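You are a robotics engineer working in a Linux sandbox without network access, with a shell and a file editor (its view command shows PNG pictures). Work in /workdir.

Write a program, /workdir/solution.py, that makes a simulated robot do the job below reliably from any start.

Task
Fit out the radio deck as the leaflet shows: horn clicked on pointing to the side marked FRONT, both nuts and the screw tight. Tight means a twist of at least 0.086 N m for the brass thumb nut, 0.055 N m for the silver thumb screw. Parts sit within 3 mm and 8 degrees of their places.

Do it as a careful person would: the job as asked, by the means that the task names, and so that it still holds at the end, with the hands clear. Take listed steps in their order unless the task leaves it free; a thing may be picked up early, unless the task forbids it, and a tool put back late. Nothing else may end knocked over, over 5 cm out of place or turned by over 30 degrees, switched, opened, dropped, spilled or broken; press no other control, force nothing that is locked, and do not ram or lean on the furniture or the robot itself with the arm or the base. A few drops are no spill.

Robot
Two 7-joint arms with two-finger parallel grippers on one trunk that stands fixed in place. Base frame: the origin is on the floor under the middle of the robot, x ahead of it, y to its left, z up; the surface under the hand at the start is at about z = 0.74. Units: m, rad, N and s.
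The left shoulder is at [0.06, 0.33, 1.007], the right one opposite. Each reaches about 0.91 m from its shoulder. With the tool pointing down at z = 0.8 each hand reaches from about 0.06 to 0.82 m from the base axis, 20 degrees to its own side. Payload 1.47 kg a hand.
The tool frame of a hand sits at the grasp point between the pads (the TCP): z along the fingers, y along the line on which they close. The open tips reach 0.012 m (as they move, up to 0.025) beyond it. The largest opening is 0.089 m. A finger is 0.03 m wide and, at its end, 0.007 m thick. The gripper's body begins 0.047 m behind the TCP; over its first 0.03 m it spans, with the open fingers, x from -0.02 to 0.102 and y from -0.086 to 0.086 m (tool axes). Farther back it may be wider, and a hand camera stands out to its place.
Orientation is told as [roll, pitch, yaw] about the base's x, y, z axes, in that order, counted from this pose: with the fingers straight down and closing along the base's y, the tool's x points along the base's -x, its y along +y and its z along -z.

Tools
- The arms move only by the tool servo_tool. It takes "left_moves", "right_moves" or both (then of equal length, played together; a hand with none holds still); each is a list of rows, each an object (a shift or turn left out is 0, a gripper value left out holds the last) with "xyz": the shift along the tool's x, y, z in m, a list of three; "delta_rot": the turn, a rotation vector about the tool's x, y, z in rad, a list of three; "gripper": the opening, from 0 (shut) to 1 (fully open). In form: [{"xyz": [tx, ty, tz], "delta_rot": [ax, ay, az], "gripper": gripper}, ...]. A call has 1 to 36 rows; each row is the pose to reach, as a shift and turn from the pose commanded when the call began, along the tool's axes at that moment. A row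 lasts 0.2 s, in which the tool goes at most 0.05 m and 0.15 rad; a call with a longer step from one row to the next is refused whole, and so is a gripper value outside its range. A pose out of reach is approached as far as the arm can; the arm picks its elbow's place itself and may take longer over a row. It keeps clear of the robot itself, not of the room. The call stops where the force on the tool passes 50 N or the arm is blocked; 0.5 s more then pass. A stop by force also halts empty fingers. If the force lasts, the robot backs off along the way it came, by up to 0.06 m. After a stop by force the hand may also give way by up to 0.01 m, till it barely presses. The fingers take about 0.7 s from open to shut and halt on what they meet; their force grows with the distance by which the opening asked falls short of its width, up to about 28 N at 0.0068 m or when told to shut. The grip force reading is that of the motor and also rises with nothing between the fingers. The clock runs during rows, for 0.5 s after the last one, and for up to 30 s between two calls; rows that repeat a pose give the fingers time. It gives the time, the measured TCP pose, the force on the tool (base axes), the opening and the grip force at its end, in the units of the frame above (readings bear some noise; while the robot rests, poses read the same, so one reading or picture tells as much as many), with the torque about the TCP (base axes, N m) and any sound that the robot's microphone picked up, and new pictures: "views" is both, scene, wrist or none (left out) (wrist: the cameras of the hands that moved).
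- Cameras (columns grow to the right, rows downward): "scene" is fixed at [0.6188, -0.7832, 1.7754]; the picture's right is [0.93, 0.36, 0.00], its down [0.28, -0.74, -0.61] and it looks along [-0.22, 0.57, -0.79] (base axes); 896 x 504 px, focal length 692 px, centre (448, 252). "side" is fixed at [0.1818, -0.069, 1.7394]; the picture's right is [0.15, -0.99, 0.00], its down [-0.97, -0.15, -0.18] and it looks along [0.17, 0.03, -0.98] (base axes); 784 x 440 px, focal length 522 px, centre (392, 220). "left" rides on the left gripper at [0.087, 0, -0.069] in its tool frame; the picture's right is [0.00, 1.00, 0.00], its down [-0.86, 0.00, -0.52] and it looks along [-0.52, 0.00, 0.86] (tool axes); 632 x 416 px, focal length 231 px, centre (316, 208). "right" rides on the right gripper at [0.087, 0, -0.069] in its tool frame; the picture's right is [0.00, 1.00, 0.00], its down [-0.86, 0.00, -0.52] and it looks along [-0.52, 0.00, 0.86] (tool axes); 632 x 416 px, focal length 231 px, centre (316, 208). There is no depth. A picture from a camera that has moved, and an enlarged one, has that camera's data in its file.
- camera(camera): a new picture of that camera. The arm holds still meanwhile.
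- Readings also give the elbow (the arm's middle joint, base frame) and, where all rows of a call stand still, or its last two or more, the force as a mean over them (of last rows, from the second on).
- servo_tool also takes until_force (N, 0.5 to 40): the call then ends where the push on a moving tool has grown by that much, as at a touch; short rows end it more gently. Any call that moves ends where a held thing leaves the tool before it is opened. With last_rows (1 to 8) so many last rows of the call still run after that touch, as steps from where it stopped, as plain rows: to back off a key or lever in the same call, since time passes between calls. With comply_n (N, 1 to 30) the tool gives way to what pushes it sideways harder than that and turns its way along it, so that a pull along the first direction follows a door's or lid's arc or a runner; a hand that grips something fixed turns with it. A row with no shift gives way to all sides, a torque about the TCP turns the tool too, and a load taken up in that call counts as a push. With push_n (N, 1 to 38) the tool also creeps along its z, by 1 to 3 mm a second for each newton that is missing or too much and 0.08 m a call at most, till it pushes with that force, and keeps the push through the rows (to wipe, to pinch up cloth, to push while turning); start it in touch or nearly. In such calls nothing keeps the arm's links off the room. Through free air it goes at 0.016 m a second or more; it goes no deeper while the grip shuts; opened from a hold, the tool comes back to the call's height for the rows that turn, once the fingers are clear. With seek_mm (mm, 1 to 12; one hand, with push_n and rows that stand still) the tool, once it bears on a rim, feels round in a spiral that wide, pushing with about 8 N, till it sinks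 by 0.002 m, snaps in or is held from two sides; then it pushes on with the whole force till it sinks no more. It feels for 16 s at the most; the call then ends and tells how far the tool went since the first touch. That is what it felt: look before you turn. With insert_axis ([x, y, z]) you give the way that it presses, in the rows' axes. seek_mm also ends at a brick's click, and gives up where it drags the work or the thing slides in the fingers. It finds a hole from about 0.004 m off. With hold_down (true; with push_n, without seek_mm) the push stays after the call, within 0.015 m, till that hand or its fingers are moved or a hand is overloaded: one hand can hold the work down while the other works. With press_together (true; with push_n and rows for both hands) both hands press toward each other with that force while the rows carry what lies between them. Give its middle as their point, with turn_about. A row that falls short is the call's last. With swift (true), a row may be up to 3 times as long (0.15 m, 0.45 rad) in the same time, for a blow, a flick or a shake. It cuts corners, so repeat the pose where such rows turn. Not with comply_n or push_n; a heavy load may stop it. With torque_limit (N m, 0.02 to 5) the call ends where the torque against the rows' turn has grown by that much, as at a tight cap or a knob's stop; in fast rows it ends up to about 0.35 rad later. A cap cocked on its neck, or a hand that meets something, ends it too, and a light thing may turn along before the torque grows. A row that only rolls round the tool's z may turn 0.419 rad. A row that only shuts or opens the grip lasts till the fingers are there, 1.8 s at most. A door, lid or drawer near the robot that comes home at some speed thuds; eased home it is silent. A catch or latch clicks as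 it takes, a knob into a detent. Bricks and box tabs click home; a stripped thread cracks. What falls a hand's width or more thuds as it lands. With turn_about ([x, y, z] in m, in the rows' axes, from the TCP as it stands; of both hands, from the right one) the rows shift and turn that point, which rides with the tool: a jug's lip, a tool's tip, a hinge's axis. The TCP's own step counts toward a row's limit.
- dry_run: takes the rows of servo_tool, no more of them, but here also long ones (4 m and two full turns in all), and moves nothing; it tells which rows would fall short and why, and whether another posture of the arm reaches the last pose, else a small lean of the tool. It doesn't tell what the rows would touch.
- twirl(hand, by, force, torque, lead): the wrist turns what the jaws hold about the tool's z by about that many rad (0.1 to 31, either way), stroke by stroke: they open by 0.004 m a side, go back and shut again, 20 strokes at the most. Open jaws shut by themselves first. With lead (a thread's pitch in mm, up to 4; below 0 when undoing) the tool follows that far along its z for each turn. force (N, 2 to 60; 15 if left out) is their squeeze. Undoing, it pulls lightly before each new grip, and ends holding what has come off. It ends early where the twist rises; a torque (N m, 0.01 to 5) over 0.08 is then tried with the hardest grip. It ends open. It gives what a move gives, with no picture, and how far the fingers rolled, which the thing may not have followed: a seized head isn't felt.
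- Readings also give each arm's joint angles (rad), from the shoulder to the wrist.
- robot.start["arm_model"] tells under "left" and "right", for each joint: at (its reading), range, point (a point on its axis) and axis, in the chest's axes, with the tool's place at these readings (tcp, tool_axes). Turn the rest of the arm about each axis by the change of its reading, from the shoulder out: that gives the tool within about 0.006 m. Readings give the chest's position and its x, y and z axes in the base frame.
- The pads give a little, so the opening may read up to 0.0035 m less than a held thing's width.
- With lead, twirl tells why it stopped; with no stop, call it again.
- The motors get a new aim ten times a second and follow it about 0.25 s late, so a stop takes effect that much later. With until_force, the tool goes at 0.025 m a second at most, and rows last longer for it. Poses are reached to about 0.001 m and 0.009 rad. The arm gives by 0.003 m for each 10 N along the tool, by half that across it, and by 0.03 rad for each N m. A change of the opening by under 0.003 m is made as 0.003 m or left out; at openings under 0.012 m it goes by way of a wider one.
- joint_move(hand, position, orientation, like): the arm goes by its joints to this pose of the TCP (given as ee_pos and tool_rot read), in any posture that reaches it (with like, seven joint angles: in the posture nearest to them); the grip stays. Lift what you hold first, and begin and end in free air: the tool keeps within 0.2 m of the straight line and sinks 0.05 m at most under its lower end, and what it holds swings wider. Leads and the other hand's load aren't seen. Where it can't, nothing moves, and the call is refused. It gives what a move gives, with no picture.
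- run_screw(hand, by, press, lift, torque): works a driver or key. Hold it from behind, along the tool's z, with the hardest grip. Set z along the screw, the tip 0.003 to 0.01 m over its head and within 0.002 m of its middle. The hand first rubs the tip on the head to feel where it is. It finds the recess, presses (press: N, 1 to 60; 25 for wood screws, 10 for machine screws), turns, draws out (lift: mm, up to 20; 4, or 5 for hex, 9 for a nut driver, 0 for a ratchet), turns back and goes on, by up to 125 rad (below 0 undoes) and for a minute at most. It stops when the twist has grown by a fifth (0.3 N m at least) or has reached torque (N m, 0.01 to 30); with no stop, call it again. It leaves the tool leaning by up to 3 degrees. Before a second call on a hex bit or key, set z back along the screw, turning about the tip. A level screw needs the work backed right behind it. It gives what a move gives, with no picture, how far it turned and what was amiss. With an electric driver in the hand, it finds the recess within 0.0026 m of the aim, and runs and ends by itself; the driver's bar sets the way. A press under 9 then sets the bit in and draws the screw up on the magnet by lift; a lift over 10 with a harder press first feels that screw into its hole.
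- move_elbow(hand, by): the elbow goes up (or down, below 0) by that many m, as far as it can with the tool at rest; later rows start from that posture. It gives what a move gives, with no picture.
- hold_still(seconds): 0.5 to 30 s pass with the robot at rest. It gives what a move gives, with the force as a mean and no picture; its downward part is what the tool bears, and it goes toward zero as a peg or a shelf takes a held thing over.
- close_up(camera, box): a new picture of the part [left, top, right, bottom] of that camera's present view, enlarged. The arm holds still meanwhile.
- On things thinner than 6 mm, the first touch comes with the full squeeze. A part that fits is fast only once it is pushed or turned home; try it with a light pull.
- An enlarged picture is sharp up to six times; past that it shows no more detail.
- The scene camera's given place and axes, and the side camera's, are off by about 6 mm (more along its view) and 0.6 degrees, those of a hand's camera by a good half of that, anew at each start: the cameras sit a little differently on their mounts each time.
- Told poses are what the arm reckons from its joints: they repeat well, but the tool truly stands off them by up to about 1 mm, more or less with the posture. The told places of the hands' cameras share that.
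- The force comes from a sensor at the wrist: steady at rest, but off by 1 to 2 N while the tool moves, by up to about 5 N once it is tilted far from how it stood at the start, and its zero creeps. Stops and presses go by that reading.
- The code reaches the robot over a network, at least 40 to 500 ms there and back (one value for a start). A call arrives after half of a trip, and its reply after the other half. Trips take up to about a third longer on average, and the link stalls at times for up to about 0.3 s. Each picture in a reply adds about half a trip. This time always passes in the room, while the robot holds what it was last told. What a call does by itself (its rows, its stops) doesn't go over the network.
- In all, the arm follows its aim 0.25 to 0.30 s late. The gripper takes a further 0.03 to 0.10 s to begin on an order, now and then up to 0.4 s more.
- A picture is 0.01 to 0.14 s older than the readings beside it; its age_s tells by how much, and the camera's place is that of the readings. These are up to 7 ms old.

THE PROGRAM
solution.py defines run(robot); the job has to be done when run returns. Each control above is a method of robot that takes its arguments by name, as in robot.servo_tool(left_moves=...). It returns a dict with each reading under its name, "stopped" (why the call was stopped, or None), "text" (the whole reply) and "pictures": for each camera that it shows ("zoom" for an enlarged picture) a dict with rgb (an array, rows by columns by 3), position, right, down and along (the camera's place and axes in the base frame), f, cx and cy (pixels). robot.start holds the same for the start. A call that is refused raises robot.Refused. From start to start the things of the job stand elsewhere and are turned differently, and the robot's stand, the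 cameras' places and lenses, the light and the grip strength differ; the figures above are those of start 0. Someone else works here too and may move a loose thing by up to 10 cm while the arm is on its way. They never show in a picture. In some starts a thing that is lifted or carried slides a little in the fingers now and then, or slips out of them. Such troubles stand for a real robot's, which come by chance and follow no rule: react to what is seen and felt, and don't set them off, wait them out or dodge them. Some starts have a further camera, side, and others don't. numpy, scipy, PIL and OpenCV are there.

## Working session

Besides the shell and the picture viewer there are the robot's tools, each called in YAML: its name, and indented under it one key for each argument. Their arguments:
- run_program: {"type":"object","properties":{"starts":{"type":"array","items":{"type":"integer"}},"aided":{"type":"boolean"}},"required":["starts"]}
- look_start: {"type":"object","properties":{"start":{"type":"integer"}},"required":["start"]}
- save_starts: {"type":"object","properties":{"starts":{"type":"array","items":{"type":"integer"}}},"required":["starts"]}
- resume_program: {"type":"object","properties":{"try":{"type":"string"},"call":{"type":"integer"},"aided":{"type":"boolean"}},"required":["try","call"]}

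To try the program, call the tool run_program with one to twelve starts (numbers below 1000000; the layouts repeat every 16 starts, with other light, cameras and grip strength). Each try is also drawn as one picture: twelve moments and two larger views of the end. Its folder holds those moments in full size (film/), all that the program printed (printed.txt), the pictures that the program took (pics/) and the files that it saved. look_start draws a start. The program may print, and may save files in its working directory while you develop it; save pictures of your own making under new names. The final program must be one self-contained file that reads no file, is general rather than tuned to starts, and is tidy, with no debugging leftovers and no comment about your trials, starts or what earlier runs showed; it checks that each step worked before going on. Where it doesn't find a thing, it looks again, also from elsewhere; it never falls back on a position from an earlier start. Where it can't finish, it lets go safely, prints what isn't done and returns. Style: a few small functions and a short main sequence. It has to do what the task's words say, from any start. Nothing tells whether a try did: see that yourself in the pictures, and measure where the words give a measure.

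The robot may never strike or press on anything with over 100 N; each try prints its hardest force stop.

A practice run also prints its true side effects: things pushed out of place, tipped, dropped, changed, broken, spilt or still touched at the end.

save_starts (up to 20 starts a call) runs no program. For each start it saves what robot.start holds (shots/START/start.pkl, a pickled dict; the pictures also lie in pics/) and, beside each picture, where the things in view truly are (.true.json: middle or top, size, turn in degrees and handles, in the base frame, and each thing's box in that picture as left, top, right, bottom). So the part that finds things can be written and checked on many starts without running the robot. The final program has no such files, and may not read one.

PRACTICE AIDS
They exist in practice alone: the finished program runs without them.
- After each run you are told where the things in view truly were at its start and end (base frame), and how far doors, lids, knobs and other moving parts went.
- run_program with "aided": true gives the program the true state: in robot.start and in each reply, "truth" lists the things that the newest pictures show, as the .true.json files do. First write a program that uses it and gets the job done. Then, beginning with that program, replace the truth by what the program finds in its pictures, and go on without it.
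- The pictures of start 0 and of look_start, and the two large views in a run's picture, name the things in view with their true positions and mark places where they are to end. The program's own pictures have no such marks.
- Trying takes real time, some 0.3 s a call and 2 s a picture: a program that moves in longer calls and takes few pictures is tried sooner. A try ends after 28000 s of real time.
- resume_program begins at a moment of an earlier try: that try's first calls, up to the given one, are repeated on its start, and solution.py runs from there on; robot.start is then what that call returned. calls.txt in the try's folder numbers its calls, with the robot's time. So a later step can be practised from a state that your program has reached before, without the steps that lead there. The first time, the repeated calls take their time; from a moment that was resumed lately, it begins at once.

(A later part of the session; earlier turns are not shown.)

```bash
cd /workdir && sed -n '572,580p' runs/030_start19/calls.txt; sed -n '/SNAP to_first/,/SNAP to_second/p' runs/030_start18/full.txt | cut -c1-200 | head -8;  sed -n '/SNAP to_screw/,$p' runs/030_start13/full.txt | cut -c1-200 | grep -B2 -A1 "round it"; sed -n '/SNAP to_pack/,$p' runs/030_start26/full.txt | cut -c1-200; grep -H "pack est" runs/030_*/full.txt | grep measure | cut -c9-160; grep -H "take .* pack" -A6 runs/030_*/full.txt | grep "part \[4" | cut -c9-190
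```

```text
572 937.9 s close_up
573 940.4 s servo_tool
574 942.7 s servo_tool
575 943.5 s servo_tool
576 944.5 s servo_tool
577 945.7 s servo_tool
578 946.7 s servo_tool
579 951.2 s servo_tool
580 955.2 s servo_tool
SNAP to_first call 173
take left lean0 spot[0. 5.] [181] first nut est [-269.64  -40.94   -0.06] r[  0.  -0. -15.] | true-est [-0.2 -1.1 -1.3] yaw -1 tilt 0 #66
    until_force [183] t 372.6 tool [-269.5  -41.8   24.9] F [ 0.1 -0.2 -0.3] T [0.01 0.   0.  ] w 0.024 
first nut: the fingers did not get round it
found [197] first nut est [-212.8   -10.76   -0.06] r[ 0.  -0.   2.9] | true-est [ 0.3 -0.9 -1.4] yaw -6 tilt 0 #69
take left lean0 spot[0. 5.] [201] first nut est [-212.84  -10.87   -0.06] r[  0.    0.  -12.1] | true-est [ 0.4 -0.8 -1.4] yaw -6 tilt 0 #70
    until_force [203] t 410.0 tool [-213.2  -10.7   25.1] F [ 0.  -0.1 -0.3] T [ 0.01 -0.01 -0.01] w 0.0244 
    until_force [205] t 413.6 part [-213.   -10.7   25. ] F [ 0.1 -0.5 -0.6] T [ 0.06  0.01 -0.01] w 0.0149 
take right lean45 spot[-9.   3.2] [618] screw est [  5.34 -66.23   6.24] r[ 87.7 -23.7 -23.7] | true-est [-0.9 -0.3 -0.5] yaw -29 tilt 90 #119
    until_force [620] t 1014.4 tool [ -6.8 -88.3  28.6] F [ 0.3 -0.1 -0.5] T [-0.04 -0.1   0.02] w 0.0221 stopped in row 7 (right hand): touch
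screw: the fingers did not get round it
take right lean45 spot[-9.   3.2] [628] screw est [  5.2  -66.33   6.24] r[ 87.7 -23.5 -23.5] | true-est [-0.8 -0.1 -0.5] yaw -29 tilt 90 #120
SNAP to_pack call 609
take right lean14 spot[0. 7.] [613] pack est [304.32  62.72  -0.68] r[ -13.9    9.1 -111.4] | true-est [ 1.5 -0.6 -3. ] yaw -112 tilt 13 #127
    until_force [615] t 1133.7 tool [312.3  62.7  34.2] F [-0.6  0.7  0.3] T [-0.11 -0.08  0.  ] w 0.0573 
    until_force [617] t 1137.0 part [304.5  62.9  24.8] F [-0.8  0.5 -2.2] T [-0.09 -0.11 -0.01] w 0.0468 
pack: it is not in the fingers as it should be
    until_force [624] t 1149.5 part [49.   0.3 59.3] F [-0.8  0.2 -2.2] T [-0.02 -0.1   0.01] w 0.0468 
    until_force [629] t 1161.8 part [191.1  26.    2.9] F [-0.8  0.3 -1.7] T [-0.03 -0.13  0.02] w 0.0468 stopped in row 6 (right hand): touch
take right lean0 spot[0. 7.] [635] pack est [191.02  26.19  -0.36] r[-0. -0. -0.] | true-est [ 1.3  0.4 -2.3] yaw 0 tilt 0 #131
    until_force [637] t 1173.7 tool [190.4  27.   35.6] F [-0.9  0.1  0.1] T [-0.01 -0.12  0.03] w 0.0564 
    until_force [639] t 1177.2 part [191.5  26.4  24.4] F [-0.8  0.4 -1.9] T [-0.05 -0.1   0.03] w 0.0472 
    until_force [659] t 1194.0 part [43.1  0.7 19. ] F [-0.7 -2.2 -2.8] T [-0.12 -0.07 -0.02] w 0.0472 stopped in row 8 (right hand): touch
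measure [664] pack est [43.8   0.7  16.16] r[-0.7 -0.6 -0.2] | true-est [-0.   0.7 -0.7] yaw -1 tilt 0 #145
_start12/full.txt:measure [795] pack est [42.74  0.47 16.7 ] r[-0.  -0.6 -0.4] | true-est [-0.5 -0.1  0.4] yaw -0 tilt 0 #186
_start13/full.txt:measure [763] pack est [43.68  0.46 16.02] r[-0.5 -0.7 -0.2] | true-est [-2.2 -0.3  0.2] yaw -0 tilt 0 #153
_start16/full.txt:measure [654] pack est [43.08  0.47 16.67] r[-0.2 -0.7 -0.4] | true-est [-0.4  0.5  0.9] yaw -0 tilt 0 #145
_start17/full.txt:measure [735] pack est [43.96 -0.51 16.92] r[-0.6  0.8  0.1] | true-est [ 0.1 -1.7 -0.2] yaw -0 tilt 0 #167
_start18/full.txt:measure [778] pack est [42.8  -0.46 17.22] r[-0.  -0.1 -0. ] | true-est [-0.7 -0.5 -0.3] yaw -0 tilt 0 #149
_start21/full.txt:measure [680] pack est [42.68 -0.2  17.14] r[-0.6  0.6 -0.1] | true-est [ 1.4 -1.5 -0.6] yaw 0 tilt 0 #152
_start22/full.txt:measure [658] pack est [42.75 -0.33 16.65] r[-0.6  0.8  0.1] | true-est [ 1.8 -0.   0.2] yaw -1 tilt 0 #140
_start25/full.txt:measure [680] pack est [42.33  0.53 15.89] r[ 0.6 -0.   0.7] | true-est [-1.3 -0.6  1.4] yaw 0 tilt 0 #164
_start26/full.txt:measure [664] pack est [43.8   0.7  16.16] r[-0.7 -0.6 -0.2] | true-est [-0.   0.7 -0.7] yaw -1 tilt 0 #145
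_start12/full.txt-    until_force [790] t 1384.3 part [42.1  0.9 18.3] F [ 0.6 -0.4 -3. ] T [-0.1   0.04  0.04] w 0.0468 stopped in row 8 (right hand): touch
_start13/full.txt-    until_force [758] t 1262.2 part [42.9 -0.4 18.5] F [ 0.4 -0.6 -2.9] T [-0.05  0.02 -0.01] w 0.0467 stopped in row 8 (right hand): touch
_start16/full.txt-    until_force [649] t 1155.8 part [43.   0.2 18.9] F [-1.2  0.6 -1.6] T [-0.1  -0.19  0.  ] w 0.0467 stopped in row 8 (right hand): touch
_start17/full.txt-    until_force [730] t 1516.0 part [42.3 -0.1 18.5] F [ 0.7  0.  -2.5] T [0.01 0.13 0.01] w 0.0472 stopped in row 8 (right hand): touch
_start18/full.txt-    until_force [773] t 1470.3 part [41.3 -0.1 18.7] F [ 1.4  1.  -2.7] T [-0.11 -0.05 -0.02] w 0.0468 stopped in row 8 (right hand): touch
_start21/full.txt-    until_force [672] t 1157.7 part [43.  -0.3 28. ] F [ 0.  -0.2 -1.2] T [-0.17 -0.04 -0.02] w 0.0468 stopped in row 4 (right hand): touch
_start21/full.txt-    push_n,comply_n [673] t 1160.4 part [43.  -0.3 27.5] F [1.7 3.3 3.3] T [-0.11  0.02 -0.03] w 0.0468 
_start21/full.txt-    push_n,seek_mm [675] t 1168.0 part [43.   0.2 20. ] F [ 1.2  0.4 -0.8] T [-0.13 -0.05 -0.02] w 0.0468 the right tool went since the first touch: [0.0004, -0.000
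_start22/full.txt-    until_force [651] t 1088.2 part [42.4  0.3 27. ] F [ 0.1 -1.2 -3.3] T [ 0.14 -0.02  0.02] w 0.0472 stopped in row 4 (left hand): touch
_start22/full.txt-    push_n,comply_n [652] t 1090.8 part [42.2 -0.2 17.9] F [-0.6 -0.4  2.5] T [ 0.25 -0.02  0.02] w 0.0472 
_start25/full.txt-    until_force [635] t 1089.6 part [42.3  0.3 29.7] F [ 0.9 -0.1  1.7] T [0.09 0.02 0.05] w 0.0467 stopped in row 5 (right hand): touch
_start25/full.txt-    push_n,comply_n [636] t 1092.3 part [42.7  0.1 29.9] F [1.2 0.5 2.7] T [ 0.1  -0.05  0.06] w 0.0467 
_start25/full.txt-    push_n,seek_mm [638] t 1110.7 part [45.2 -1.  29.9] F [ 3.7 -0.4  2.1] T [ 0.07 -0.13  0.03] w 0.0467 the right tool went since the first touch: [-0.0007, -0.00
_start25/full.txt-    until_force [641] t 1113.3 part [49.1 -0.8 36.3] F [ 5.1  0.2 -3.2] T [ 0.02 -0.16 -0.08] w 0.0467 
_start26/full.txt-    until_force [624] t 1149.5 part [49.   0.3 59.3] F [-0.8  0.2 -2.2] T [-0.02 -0.1   0.01] w 0.0468 
_start26/full.txt-    until_force [659] t 1194.0 part [43.1  0.7 19. ] F [-0.7 -2.2 -2.8] T [-0.12 -0.07 -0.02] w 0.0472 stopped in row 8 (right hand): touch
```

```bash
cd /workdir; ls; ls src x; wc -l src/*.py; cat mk.sh; cat src/a_geom.py src/e_hand.py
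```

```text
__pycache__
mk.sh
mont.py
pics
runs
shots
show.py
show2.py
solution.py
src
start0
v
x
src:
a_geom.py
b_shape.py
c_models.py
d_fit.py
e_hand.py
f_plan.py
g_move.py
h_see.py
i_find.py
j_carry.py
k_fit.py

x:
M15.npy
M7.npy
c1.py
c2.py
c3.py
c4.py
c5.py
c6.py
c7.py
c8.py
c9.py
cal7.npy
deck7.pkl
deck7b.pkl
dev.py
devlog.py
e1.py
e10.py
e2.py
e3.py
e4.py
e5.py
e6.py
e7.py
e8.py
e9.py
full.py
lib0.py
m.py
mount15.npy
off.py
q.py
q2.py
r1.py
t1.py
t10.py
t11.py
t2.py
t3.py
t4.py
t5.py
t6.py
t7.py
t8.py
t9.py
tab.py
   82 src/a_geom.py
  104 src/b_shape.py
  134 src/c_models.py
  144 src/d_fit.py
  167 src/e_hand.py
  208 src/f_plan.py
   65 src/g_move.py
   74 src/h_see.py
  180 src/i_find.py
  195 src/j_carry.py
  174 src/k_fit.py
 1527 total
#!/bin/bash
cd /workdir; cat src/*.py x/devlog.py "$@" > solution.py; python -m py_compile solution.py
"""Fits out the radio deck: servo, clamp, two nuts, horn, screw and pack, in the leaflet's order."""
from contextlib import suppress
from itertools import product

import cv2
import numpy as np
from scipy import ndimage
from scipy.spatial.transform import Rotation

MM = 0.001
X, Y, UP = np.eye(3)


# ---------------------------------------------------------------- poses (4 x 4 matrices)

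def pose(at=(0, 0, 0), turn=(0, 0, 0)):
    T = np.eye(4)
    T[:3, :3] = Rotation.from_rotvec(turn).as_matrix()
    T[:3, 3] = at
    return T


def flat(x, y, z, yaw):
    return pose((x, y, z), (0, 0, yaw))


def inv(T):
    return np.linalg.inv(T)


def apply(T, points):
    return np.asarray(points, float) @ T[:3, :3].T + T[:3, 3]


def dot(a, b):
    return (a * b).sum(-1)


def turn_of(T):
    return Rotation.from_matrix(T[:3, :3]).as_rotvec()


def yaw_of(T):
    return np.arctan2(T[1, 0] - T[0, 1], T[0, 0] + T[1, 1])


def angle(a, b):
    return np.arccos(np.clip(dot(a, b), -1, 1))


def swing(a, b):
    """The rotation vector that takes direction a to direction b by the nearest way."""
    axis = np.cross(a, b)
    return angle(a, b) * unit(axis if norm(axis) > 1e-9 else np.cross(a, np.roll(a, 1)))


def wrap(a):
    return (a + np.pi) % (2 * np.pi) - np.pi


def norm(v):
    return np.linalg.norm(v, axis=-1)


def unit(v):
    return v / (norm(v)[..., None] + 1e-12)


def raised(T, by):
    return pose(by * UP) @ T


def turned(T, turn, about):
    """T turned by a rotation vector of the base frame about a point."""
    return pose(about, turn) @ pose(-np.asarray(about)) @ T


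def between(a, b, step):
    """Poses from a (left out) to b by the nearest way, at most step apart."""
    by = inv(a) @ b
    n = int(max(norm(by[:3, 3]) / step, norm(turn_of(by)) / 0.13)) + 1
    return [a @ pose(t * by[:3, 3], t * turn_of(by)) for t in np.arange(1, n + 1) / n]


# ---------------------------------------------------------------- one arm with its gripper and camera

FULL_OPENING = 0.0887
GIVE = 0.0005  # m for each N of push
DOWN = pose(turn=(0, np.pi, 0))
UPPER_ARM, FOREARM, WRIST_OFFSET, WRIST_TO_TCP = 0.2977, 0.3511, 0.076, 0.247


class Trouble(Exception):
    """A step did not work; the message says what was seen or felt."""


class Hand:
    """Its poses are in the world, which is the deck's frame once the deck is found; base is the robot's pose there."""

    def __init__(self, robot, side):
        self.robot, self.side, self.reply = robot, side, robot.start
        self.sign = 1 if side == "left" else -1
        self.base, self.fix, self.drift = np.eye(4), np.eye(4), np.zeros(3)
        self.root = np.add(robot.start["chest position"], robot.start["arm_model"][side]["point"][0])
        self.tool = self.read_pose()
        picture = Picture(robot.start["pictures"][side])
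        self.lens = picture.f, picture.centre, picture.size
        self.mount = inv(self.tool) @ picture.told
        self.parked, self.gripped = False, 0

    def read(self, name):
        return np.array(self.reply[f"{self.side}_{name}"], float)

    def read_pose(self):
        turn = Rotation.from_euler("xyz", self.read("tool_rot")).as_rotvec()
        return self.base @ pose(self.read("ee_pos") + self.drift, turn) @ DOWN

    @property
    def width(self):
        return float(self.read("grip_width"))

    @property
    def shoulder(self):
        return apply(self.base, self.root)

    def anchor(self, deck):
        """Moves the world's origin to where this hand's camera saw the deck."""
        self.base, self.tool = inv(deck) @ self.base, inv(deck) @ self.tool

    def posture(self, at, axis):
        """With the elbow up: the span from shoulder to wrist, the wrist's bend, and where its roll is zero."""
        top = at - WRIST_TO_TCP * axis - self.shoulder
        forearm = unit(top)
        for _ in range(4):
            zero = unit(forearm - dot(forearm, axis)[..., None] * axis)
            wrist = top - WRIST_OFFSET * zero
            span, out = norm(wrist), unit(wrist)
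            cosine = (FOREARM ** 2 + span ** 2 - UPPER_ARM ** 2) / (2 * FOREARM * span)
            droop = 0.22 + np.arccos(np.clip(cosine, -1, 1))[..., None]
            forearm = np.cos(droop) * out - np.sin(droop) * unit(UP - out[..., 2:] * out)
        return span, angle(forearm, axis), zero

    def roll(self, T):
        zero = self.posture(T[..., :3, 3], T[..., :3, 2])[2]
        return np.arctan2(dot(T[..., :3, 1], zero), dot(T[..., :3, 0], zero))

    def rolled(self, at, axis, roll):
        """The tool pose at a place, pointing along axis, with the last joint at about that angle."""
        zero = self.posture(at, axis)[2]
        x = np.cos(roll) * zero - np.sin(roll) * np.cross(axis, zero)
        T = pose(at)
        T[:3, :3] = np.c_[x, np.cross(axis, x), axis]
        return T

    def present_roll(self):
        joint = self.sign * self.read("joint angles")[6]
        return joint + wrap(self.roll(self.tool) - joint)

    def strain(self, T):
        """How awkward tool poses are for this arm; infinite where they are out of reach."""
        span, bend, _ = self.posture(T[..., :3, 3], T[..., :3, 2])
        roll = abs(self.roll(T))
        across = -self.sign * apply(inv(self.base), T[..., :3, 3] - WRIST_TO_TCP * T[..., :3, 2])[..., 1]
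        beyond = np.maximum(0, [40 * (span - 0.615), 4 * (0.28 - span), 2 * (roll - 2.3), 2 * (0.8 - bend),
                                2 * (bend - 2.0), 3 * across]).sum(0)
        within = (0.2 < span) & (span < 0.641) & (0.5 < bend) & (bend < 2.5) & (roll < 2.8) & (across < 0.25)
        return np.where(within, 0.5 * span + 0.02 * roll + beyond, np.inf)

    def call(self, control, **arguments):
        """Any control other than rows that moves this arm."""
        self.reply = getattr(self.robot, control)(hand=self.side, **arguments)
        self.tool = self.read_pose()
        return self.reply

    def is_at(self, T):
        told = self.read_pose()
        return norm(T[:3, 3] - told[:3, 3]) < 3.5 * MM and norm(turn_of(inv(T) @ told)) < 0.03

    def raise_elbow(self):
        """The elbow wanders sideways on long moves; it goes back up once it leans over."""
        out = unit(self.tool[:3, 3] - WRIST_TO_TCP * self.tool[:3, 2] - self.shoulder)
        elbow = apply(self.base, self.read("elbow")) - self.shoulder
        if abs(elbow @ unit(np.cross(out, UP))) > 0.07:
            self.call("move_elbow", by=0.3)

    def follow(self, poses, opening=None, **options):
        """Goes through tool poses, one to a row. Tells whether it got through without a stop."""
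        for first in range(0, len(poses), 36):
            steps = [inv(self.tool) @ T for T in poses[first:first + 36]]
            rows = [{"xyz": T[:3, 3].tolist(), "delta_rot": turn_of(T).tolist()} for T in steps]
            if opening is not None:
                rows[0]["gripper"] = float(min(1, opening / FULL_OPENING))
            self.reply = self.robot.servo_tool(**{f"{self.side}_moves": rows}, **options)
            aim = poses[first + len(steps) - 1]
            there = self.is_at(aim) and not self.reply["stopped"] and "push_n" not in options
            self.tool = aim if there else self.read_pose()
            if self.width < self.gripped - 3 * MM:
                self.gripped = 0
                raise Trouble("it slipped in the fingers")
            if self.reply["stopped"]:
                return False
        return True

    def leg(self, goal):
        """Poses from here to goal, straight on and with the last joint kept within its range."""
        a, first, last = self.tool, self.present_roll(), self.roll(goal)
        shift, lean = goal[:3, 3] - a[:3, 3], goal[:3, 2] - a[:3, 2]
        n = int(max(norm(shift) / 0.02, abs(last - first) / 0.09, norm(lean) / 0.05)) + 1
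        return [self.rolled(a[:3, 3] + t * shift, unit(a[:3, 2] + t * lean), first + t * (last - first))
                for t in np.arange(n + 1) / n]

    def straight(self, goal, step=0.02, **options):
        return self.follow(between(self.tool, goal, step), **options)

    def press(self, force, rows=10, **feel):
        """Pushes straight down with a force, then takes the strain off the arm again."""
        if self.follow([self.tool] * rows, push_n=force, insert_axis=(-self.tool[2, :3]).tolist(), **feel):
            text = self.reply["text"]
            self.follow([raised(self.tool, GIVE * force)] * 2)
            self.tool = self.read_pose()
            return text
        return self.reply["text"]

    def twist(self, by, opening, **options):
        """Sets the fingers, then turns the last joint alone."""
        turns = np.linspace(0, by, int(abs(by) / 0.2) + 2)
        return self.follow([self.tool @ flat(0, 0, 0, a) for a in turns], opening, **options)

    def grip(self, opening):
        self.follow([self.tool] * 3, opening=opening)

    def picture(self, point=None, radius=None):
        """The camera's whole view, or a close-up of a ball round a point. It also tells the tool's exact pose."""
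        if point is None:
            data = self.robot.camera(camera=self.side)["pictures"][self.side]
        else:
            f, centre, size = self.lens
            local = apply(inv(self.tool @ self.mount @ self.fix), point)
            depth = max(local[2], 0.03)
            half = size / 2 * np.clip(2 * f * radius * norm(local) / depth ** 2 / size[1], 1 / 6, 1)
            middle = np.clip(f * local[:2] / depth + centre, half, size - half)
            box = np.r_[middle - half, middle + half].round().astype(int).tolist()
            data = self.robot.close_up(camera=self.side, box=box)["pictures"]["zoom"]
        picture = Picture(data, self.base)
        self.tool = picture.told @ inv(self.mount)
        self.drift = apply(inv(self.base), self.tool[:3, 3]) - self.read("ee_pos")
        picture.camera = picture.told @ self.fix
        picture.screens = [(FINGER, self.tool @ T, 0.8 * MM) for T in finger_poses(self.width)]
        return picture
```

```bash
cd /workdir; cat src/f_plan.py src/g_move.py
```

```text
# ---------------------------------------------------------------- the parts, and how to take them where they belong

TABLE = -10 * MM
LEANS = np.radians(np.add.outer([0, 90, 180, -90], [0, 15, 35, 45, 55, 75]).ravel())
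PAD_SPOTS = np.array([(0, 7), (0, 5), (0, 3.2), (9, 5), (-9, 5), (9, 3.2), (-9, 3.2), (11, 3.8), (-11, 3.8),
                      (12.5, 5), (-12.5, 5)]) * MM
YAWS = np.radians(np.arange(0, 360, 15))
ROOM_TO_TAKE, ROOM_TO_LEAVE = 10 * MM, 4.5 * MM


def grasps_of(pinches):
    """Tool poses in a part's frame, with their widths and how loosely they hold.

    A pinch is the yaw of the line on which the fingers close (None: the part's z), the width and the point taken.
    """
    poses, widths, costs = [], [], []
    for yaw, width, point in pinches:
        frame = pose(np.array(point) * MM, (np.pi / 2, 0, 0) if yaw is None else (0, 0, yaw - np.pi / 2))
        for flip in (0, np.pi):
            for lean in LEANS:
                T = frame @ pose(turn=(0, np.pi + lean, 0)) @ flat(0, 0, 0, flip)
                for aside, deep in PAD_SPOTS:
                    poses.append(T @ pose((aside, 0, deep - tip_reach(width * MM))))
                    widths.append(width * MM)
                    costs.append(60 * (0.007 - deep) + 40 * abs(aside))
    return np.array(poses), np.array(widths), np.array(costs)


class Part:
    """ups are the directions of its own frame that can point up while it lies still, the usual one first.

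    x is its place on the deck. levels are its heights (mm): where it begins to go in, where it is surely in,
    where it is let go, and where it ends. It comes down aside of x where something stands close by.
    """

    def __init__(self, name, shape, ups, pinches, x, levels, yaws=(0,), aside=0):
        self.name, self.shape, self.yaws, self.lead_in = name, shape, yaws, np.array([aside, 0, 7]) * MM
        self.entry, self.inside, self.level, self.home = np.array(levels) * MM
        self.seat = pose((x * MM, 0, self.level))
        self.middle = (shape.points.min(0) + shape.points.max(0)) / 2
        self.radius = norm(shape.points - self.middle).max()
        self.rests = [self.resting(pose(turn=swing(up, UP))) for up in ups]
        self.grasps, self.widths, self.looseness = grasps_of(pinches)
        self.round = len(yaws) > 2
        self.pose, self.grasp, self.held, self.misses = None, None, None, []
        self.seated, self.done = False, False

    def resting(self, T):
        """The pose turned as T, with its middle over the origin and its lowest point at z = 0."""
        return pose((*-apply(T, self.middle)[:2], -apply(T, self.shape.points)[:, 2].min())) @ T

    def twins(self, T):
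        """The poses that look the same as T. Of a round part on its side, those with x level."""
        if self.round and abs(T[2, 2]) < 0.7:
            return [T @ flat(0, 0, 0, np.arctan2(-T[2, 0], T[2, 1]))]
        return [T @ flat(0, 0, 0, yaw) for yaw in self.yaws]

    def like(self, T, other):
        """The pose that looks the same as T and is turned the least from the other."""
        if self.round:
            return T @ flat(0, 0, 0, yaw_of(inv(T) @ other))
        return min(self.twins(T), key=lambda twin: norm(turn_of(inv(twin) @ other)))

    def offset(self, T, other):
        """How far apart, and how far turned from each other, two poses of the part are."""
        return norm(apply(T, self.middle) - apply(other, self.middle)), norm(turn_of(inv(self.like(T, other)) @ other))

    @property
    def place(self):
        return apply(self.pose, self.middle)


def make_parts():
    across = np.pi / 2
    servo = Part("servo", servo_shape(), [UP, Y, -Y], [(across, 19.7, (0, 0, 30)), (0, 54.7, (0, 0, 24))],
                 -48, (45.5, 19.2, 15.7, 15.7))
    clamp = Part("clamp", clamp_shape(), [UP], [(across, 30, (0, 0, 4.2))], -48, (57.2, 47.2, 44.2, 44.2), (0, np.pi))
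    nuts = [Part(name, nut_shape(), [UP, Y], [(0, 14.2, (0, 0, 6.3))], x, (57.2, 54.9, 53.9, 49.2), YAWS)
            for name, x in (("first nut", -13), ("second nut", -83))]
    horn = Part("horn", horn_shape(), [UP, -UP, X, -X], [(0, 14.1, (0, 0, 6.2)), (across, 35.9, (0, -10.9, 4.8))],
                -58, (60.8, 59.2, 57.5, 56.3))
    screw = Part("screw", screw_shape(), [UP, Y, -UP], [(0, 12.6, (0, 0, 15)), (None, 18.9, (0, 0, 9.6))],
                 -58, (64, 62, 61, 56.1), YAWS)
    pack = Part("pack", pack_shape(), [UP, -UP, Y, -Y, X, -X], [(across, 46.7, (0, 0, 20)), (None, 24.5, (0, 0, 12.2))],
                42.6, (30.5, 20.5, 17.7, 17.7), aside=6)
    return [servo, clamp, *nuts, horn, screw, pack]


def lattice(x0, x1, y0, y1, z0, z1, spacing=9.0):
    """Points on the faces of a box (mm)."""
    ticks = [np.linspace(a, b, int((b - a) / spacing) + 2) for a, b in ((x0, x1), (y0, y1), (z0, z1))]
    points = grid(*ticks)
    return points[((points == points.min(0)) | (points == points.max(0))).any(1)] * MM


def finger_points(opening):
    """The outlines of the fingers' plates and spines, in the tool's frame."""
    plate = np.vstack([rounded(15.6, 0, 38), np.c_[np.arange(-10.5, 11, 3), np.zeros(8)],
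                       [(x, y) for x in (-15.6, 15.6) for y in range(6, 36, 4)]])
    spine = np.array([(x, y) for x in (-8.2, -2.7, 2.7, 8.2) for y in (6, 14, 25, 40)])
    points = np.vstack([np.c_[outline, np.full(len(outline), z)]
                        for outline, z in ((plate, 0.2), (plate, 3.8), (plate, 7.3), (spine, 11), (spine, 14))]) * MM
    return np.vstack([apply(T, points) for T in finger_poses(opening)])


def body_points(opening):
    """The gripper's links, its body and camera, and the wrist, in the tool's frame."""
    links = opening / MM / 2 + 42
    camera = apply(pose((0.087, 0, -0.069), (0, -0.547, 0)), lattice(-13, 13, -14, 14, -26, 1))
    return np.vstack([lattice(-19, 19, -links + 20, links - 20, -30, -22), lattice(-20, 20, -links, links, -80, -47, 13),
                      lattice(-58, 38, -45, 45, -140, -90, 16), lattice(-48, 48, -48, 48, -290, -150, 24), camera])


class Relief:
    """The heights of what stands on the table, on a grid of 1 mm, for a hand to keep clear of."""
    HALF = np.array([480, 380])

    def __init__(self, parts):
        x, y = np.indices(2 * self.HALF + 1) * MM - self.HALF[:, None, None] * MM
        leaflet, neighbours = np.clip((y - 0.122) * 1.45, 0, 0.28), 0.07 * (x < -0.355)
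        self.exact = TABLE + np.maximum(leaflet, neighbours)
        for shape, T in [(BOARD, np.eye(4)), (DECK, np.eye(4))] + [(p.shape, p.pose) for p in parts if p.pose is not None]:
            self.draw(shape, T)
        self.near, self.wide = (ndimage.maximum_filter(self.exact, size) for size in (3, 17))
        self.low = ndimage.minimum_filter(self.exact, 5)

    def cells(self, points):
        cells = np.clip(np.rint(points[..., :2] / MM).astype(int) + self.HALF, 0, 2 * self.HALF)
        return cells[..., 0], cells[..., 1]

    def draw(self, shape, T):
        i, j = self.cells(apply(T, shape.points))
        i, j = np.mgrid[i.min():i.max() + 1, j.min():j.max() + 1].reshape(2, -1)
        ground = np.c_[(np.c_[i, j] - self.HALF) * MM, np.full(len(i), TABLE)]
        depth = shape.depth(apply(inv(T), ground + UP), apply(inv(T), ground))
        self.exact[i, j] = np.maximum(self.exact[i, j], TABLE + depth)

    def gap(self, heights, poses, points):
        """For each pose, how far the lowest of the points that ride with it is above the heights."""
        placed = points @ np.swapaxes(poses[..., :3, :3], -1, -2) + poses[..., None, :3, 3]
        return (placed[..., 2] - heights[self.cells(placed)]).min(-1)


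def grasp_costs(hands, relief, part, T, room, seated=False):
    """For each hand and grasp, the cost of holding the part that way at pose T; infinite where it can't be done."""
    tools = T @ part.grasps
    lean, skew = angle(tools[:, :3, 2], -UP), abs(tools[:, 2, 1])
    costs = np.array([hand.strain(tools) + hand.strain(raised(tools, 0.04)) for hand in hands]) / 2
    costs += part.looseness + 1.5 * lean + 2 * skew + [[0.1 * hand.parked] for hand in hands]
    for miss in part.misses:
        costs += 1.5 * (abs(tools - miss)[:, :3] < (0.3, 0.3, 0.3, 0.02)).all((1, 2))
    costs[:, (lean > 1.1) | (skew > 0.45)] = np.inf
    if seated:
        costs[:, tools[:, 2, 0] < -0.3] = np.inf
    if seated and "nut" in part.name:
        costs[:, (lean > 0.01) | (norm(part.grasps[:, :2, 3]) > 1 * MM)] = np.inf
    if seated and part.name == "horn":
        costs[:, part.widths > part.widths[0]] = np.inf
    for width in np.unique(part.widths):
        some = np.flatnonzero(np.isfinite(costs).any(0) & (part.widths == width))
        fingers = np.vstack([finger_points(width), finger_points(width + room)])
        tips = relief.gap(relief.near, tools[some], fingers)
        body = relief.gap(relief.wide, tools[some], body_points(width + room))
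        tight = 200 * np.maximum(0, 1.3 * MM - tips) + 30 * np.maximum(0, 0.025 - body)
        costs[:, some] += np.where((tips > 0.4 * MM) & (body > 6 * MM), tight, np.inf)
    return costs


def free_spots(relief, radius, count=4):
    """Places on the board with room round them, well apart from one another."""
    clear = ndimage.distance_transform_edt(abs(relief.exact) < 0.5 * MM) * MM
    clear = np.minimum(clear, radius + 0.03) - 0.05 * norm(np.indices(clear.shape).T - relief.HALF).T * MM
    spots = []
    for _ in range(count):
        cell = np.array(np.unravel_index(clear.argmax(), clear.shape))
        spots.append((cell - relief.HALF) * MM)
        clear[max(0, cell[0] - 70):cell[0] + 70, max(0, cell[1] - 70):cell[1] + 70] = -1
    return spots


def stops_for(part, relief, rests):
    """Poses in which the part could be set down on the board."""
    stops = [flat(*spot, 0, yaw) @ rest for spot in free_spots(relief, part.radius) for rest in rests for yaw in YAWS[::2]]
    return [T for T in stops if relief.gap(relief.wide, T, part.shape.points) > -0.5 * MM]


def plan(hands, relief, part):
    """The hand, the grasp and the pose to set the part down in: its seat, or a stop on the way to a better grasp."""
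    def costs_at(poses, room, seated=False):
        return np.array([grasp_costs(hands, relief, part, T, room, seated) for T in poses])
    twins, seats = part.twins(part.pose), part.twins(part.seat)
    here, ahead, stops = costs_at(twins, ROOM_TO_TAKE), costs_at(seats, ROOM_TO_LEAVE, seated=True), []
    if (here.min(0) + ahead).min() > 6:
        stops = stops_for(part, relief, part.rests[1:] if part.name == "screw" else part.rests)
        there, best = costs_at(stops, ROOM_TO_TAKE), ahead.min(0)
        for _ in range(2):
            via = there + (there + best).min((1, 2))[:, None, None] + 1
            best = np.minimum(best, via.min(0))
        ahead = np.concatenate([ahead, via])
    total = here.min(0) + ahead
    if not np.isfinite(total.min()):
        part.pose = None
        raise Trouble("no hand has a clear way to take it")
    goal, hand, grasp = np.unravel_index(total.argmin(), total.shape)
    part.pose = twins[here[:, hand, grasp].argmin()]
    return hands[hand], grasp, (seats + stops)[goal], goal < len(seats)


# ---------------------------------------------------------------- moving about

class Job:
    def __init__(self, robot):
        self.hands = [Hand(robot, side) for side in ("left", "right")]
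        self.hand, self.parts, self.looks = self.hands[0], make_parts(), []

    def relief(self, without=None):
        return Relief([part for part in self.parts if part is not without])

    def screen(self, picture, without=None):
        """Tells a picture which known things may stand in front of what is looked for."""
        known = [(DECK, np.eye(4))] * (without is not DECK)
        known += [(part.shape, part.pose) for part in self.parts if part.pose is not None and part is not without]
        picture.screens = picture.screens[:2] + [(shape, T, -0.2 * MM) for shape, T in known]
        return picture


def glide(hand, way, opening=None):
    """Through free air, by way of some poses."""
    way = [hand.tool, *way]
    if not hand.follow([T for a, b in zip(way, way[1:]) for T in between(a, b, 0.03)], opening):
        raise Trouble(f"the {hand.side} arm was stopped: {hand.reply['stopped']}")


def travel(hand, goal, relief=None, cargo=np.zeros((0, 3)), margin=0.03, opening=None):
    """Goes up, across and down to goal, with the hand and the cargo's points a margin above everything."""
    poses = np.array(hand.leg(goal))
    lifts = np.zeros(len(poses))
    if relief is not None:
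        points = np.vstack([finger_points(opening or hand.width), finger_points(hand.width), cargo,
                            body_points(max(hand.width, opening or 0))])
        lifts = ndimage.maximum_filter1d(np.maximum(0, margin - relief.gap(relief.wide, poses, points)), 5)
    way = [raised(T, lift) for T, lift in zip(poses, lifts)]
    glide(hand, way[:1] * 2)
    for first in range(0, len(way), 24):
        glide(hand, way[first:first + 24], opening)
        hand.raise_elbow()
    if not hand.is_at(way[-1]):
        glide(hand, way[-1:])
    if not hand.is_at(way[-1]):
        raise Trouble(f"the {hand.side} arm does not reach")
    glide(hand, [goal])


def park(hand, relief=None):
    if not hand.parked:
        aside = hand.shoulder + hand.base[:3, :3] @ (0.27, 0.17 * hand.sign, 0.02)
        travel(hand, hand.rolled(aside, -UP, -0.5 * hand.sign), relief, margin=0.08)
        hand.parked = True


def bring_out(job, hand, relief=None):
    """Makes room for a hand to work."""
    park(job.hands[hand is job.hands[0]], relief)
    job.hand, hand.parked = hand, False


def overlook(hand, spot, height, ahead, lean=0.3):
    """The tool pose that has the camera straight above a spot, with the fingers on the side opposite to ahead."""
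    out = unit(np.array([*ahead[:2], 0]))
    T = pose(turn=lean * np.cross(out, UP)) @ flat(0, 0, 0, np.arctan2(-out[1], -out[0])) @ DOWN
    return pose(spot + height * UP - apply(T, hand.mount[:3, 3])) @ T
```

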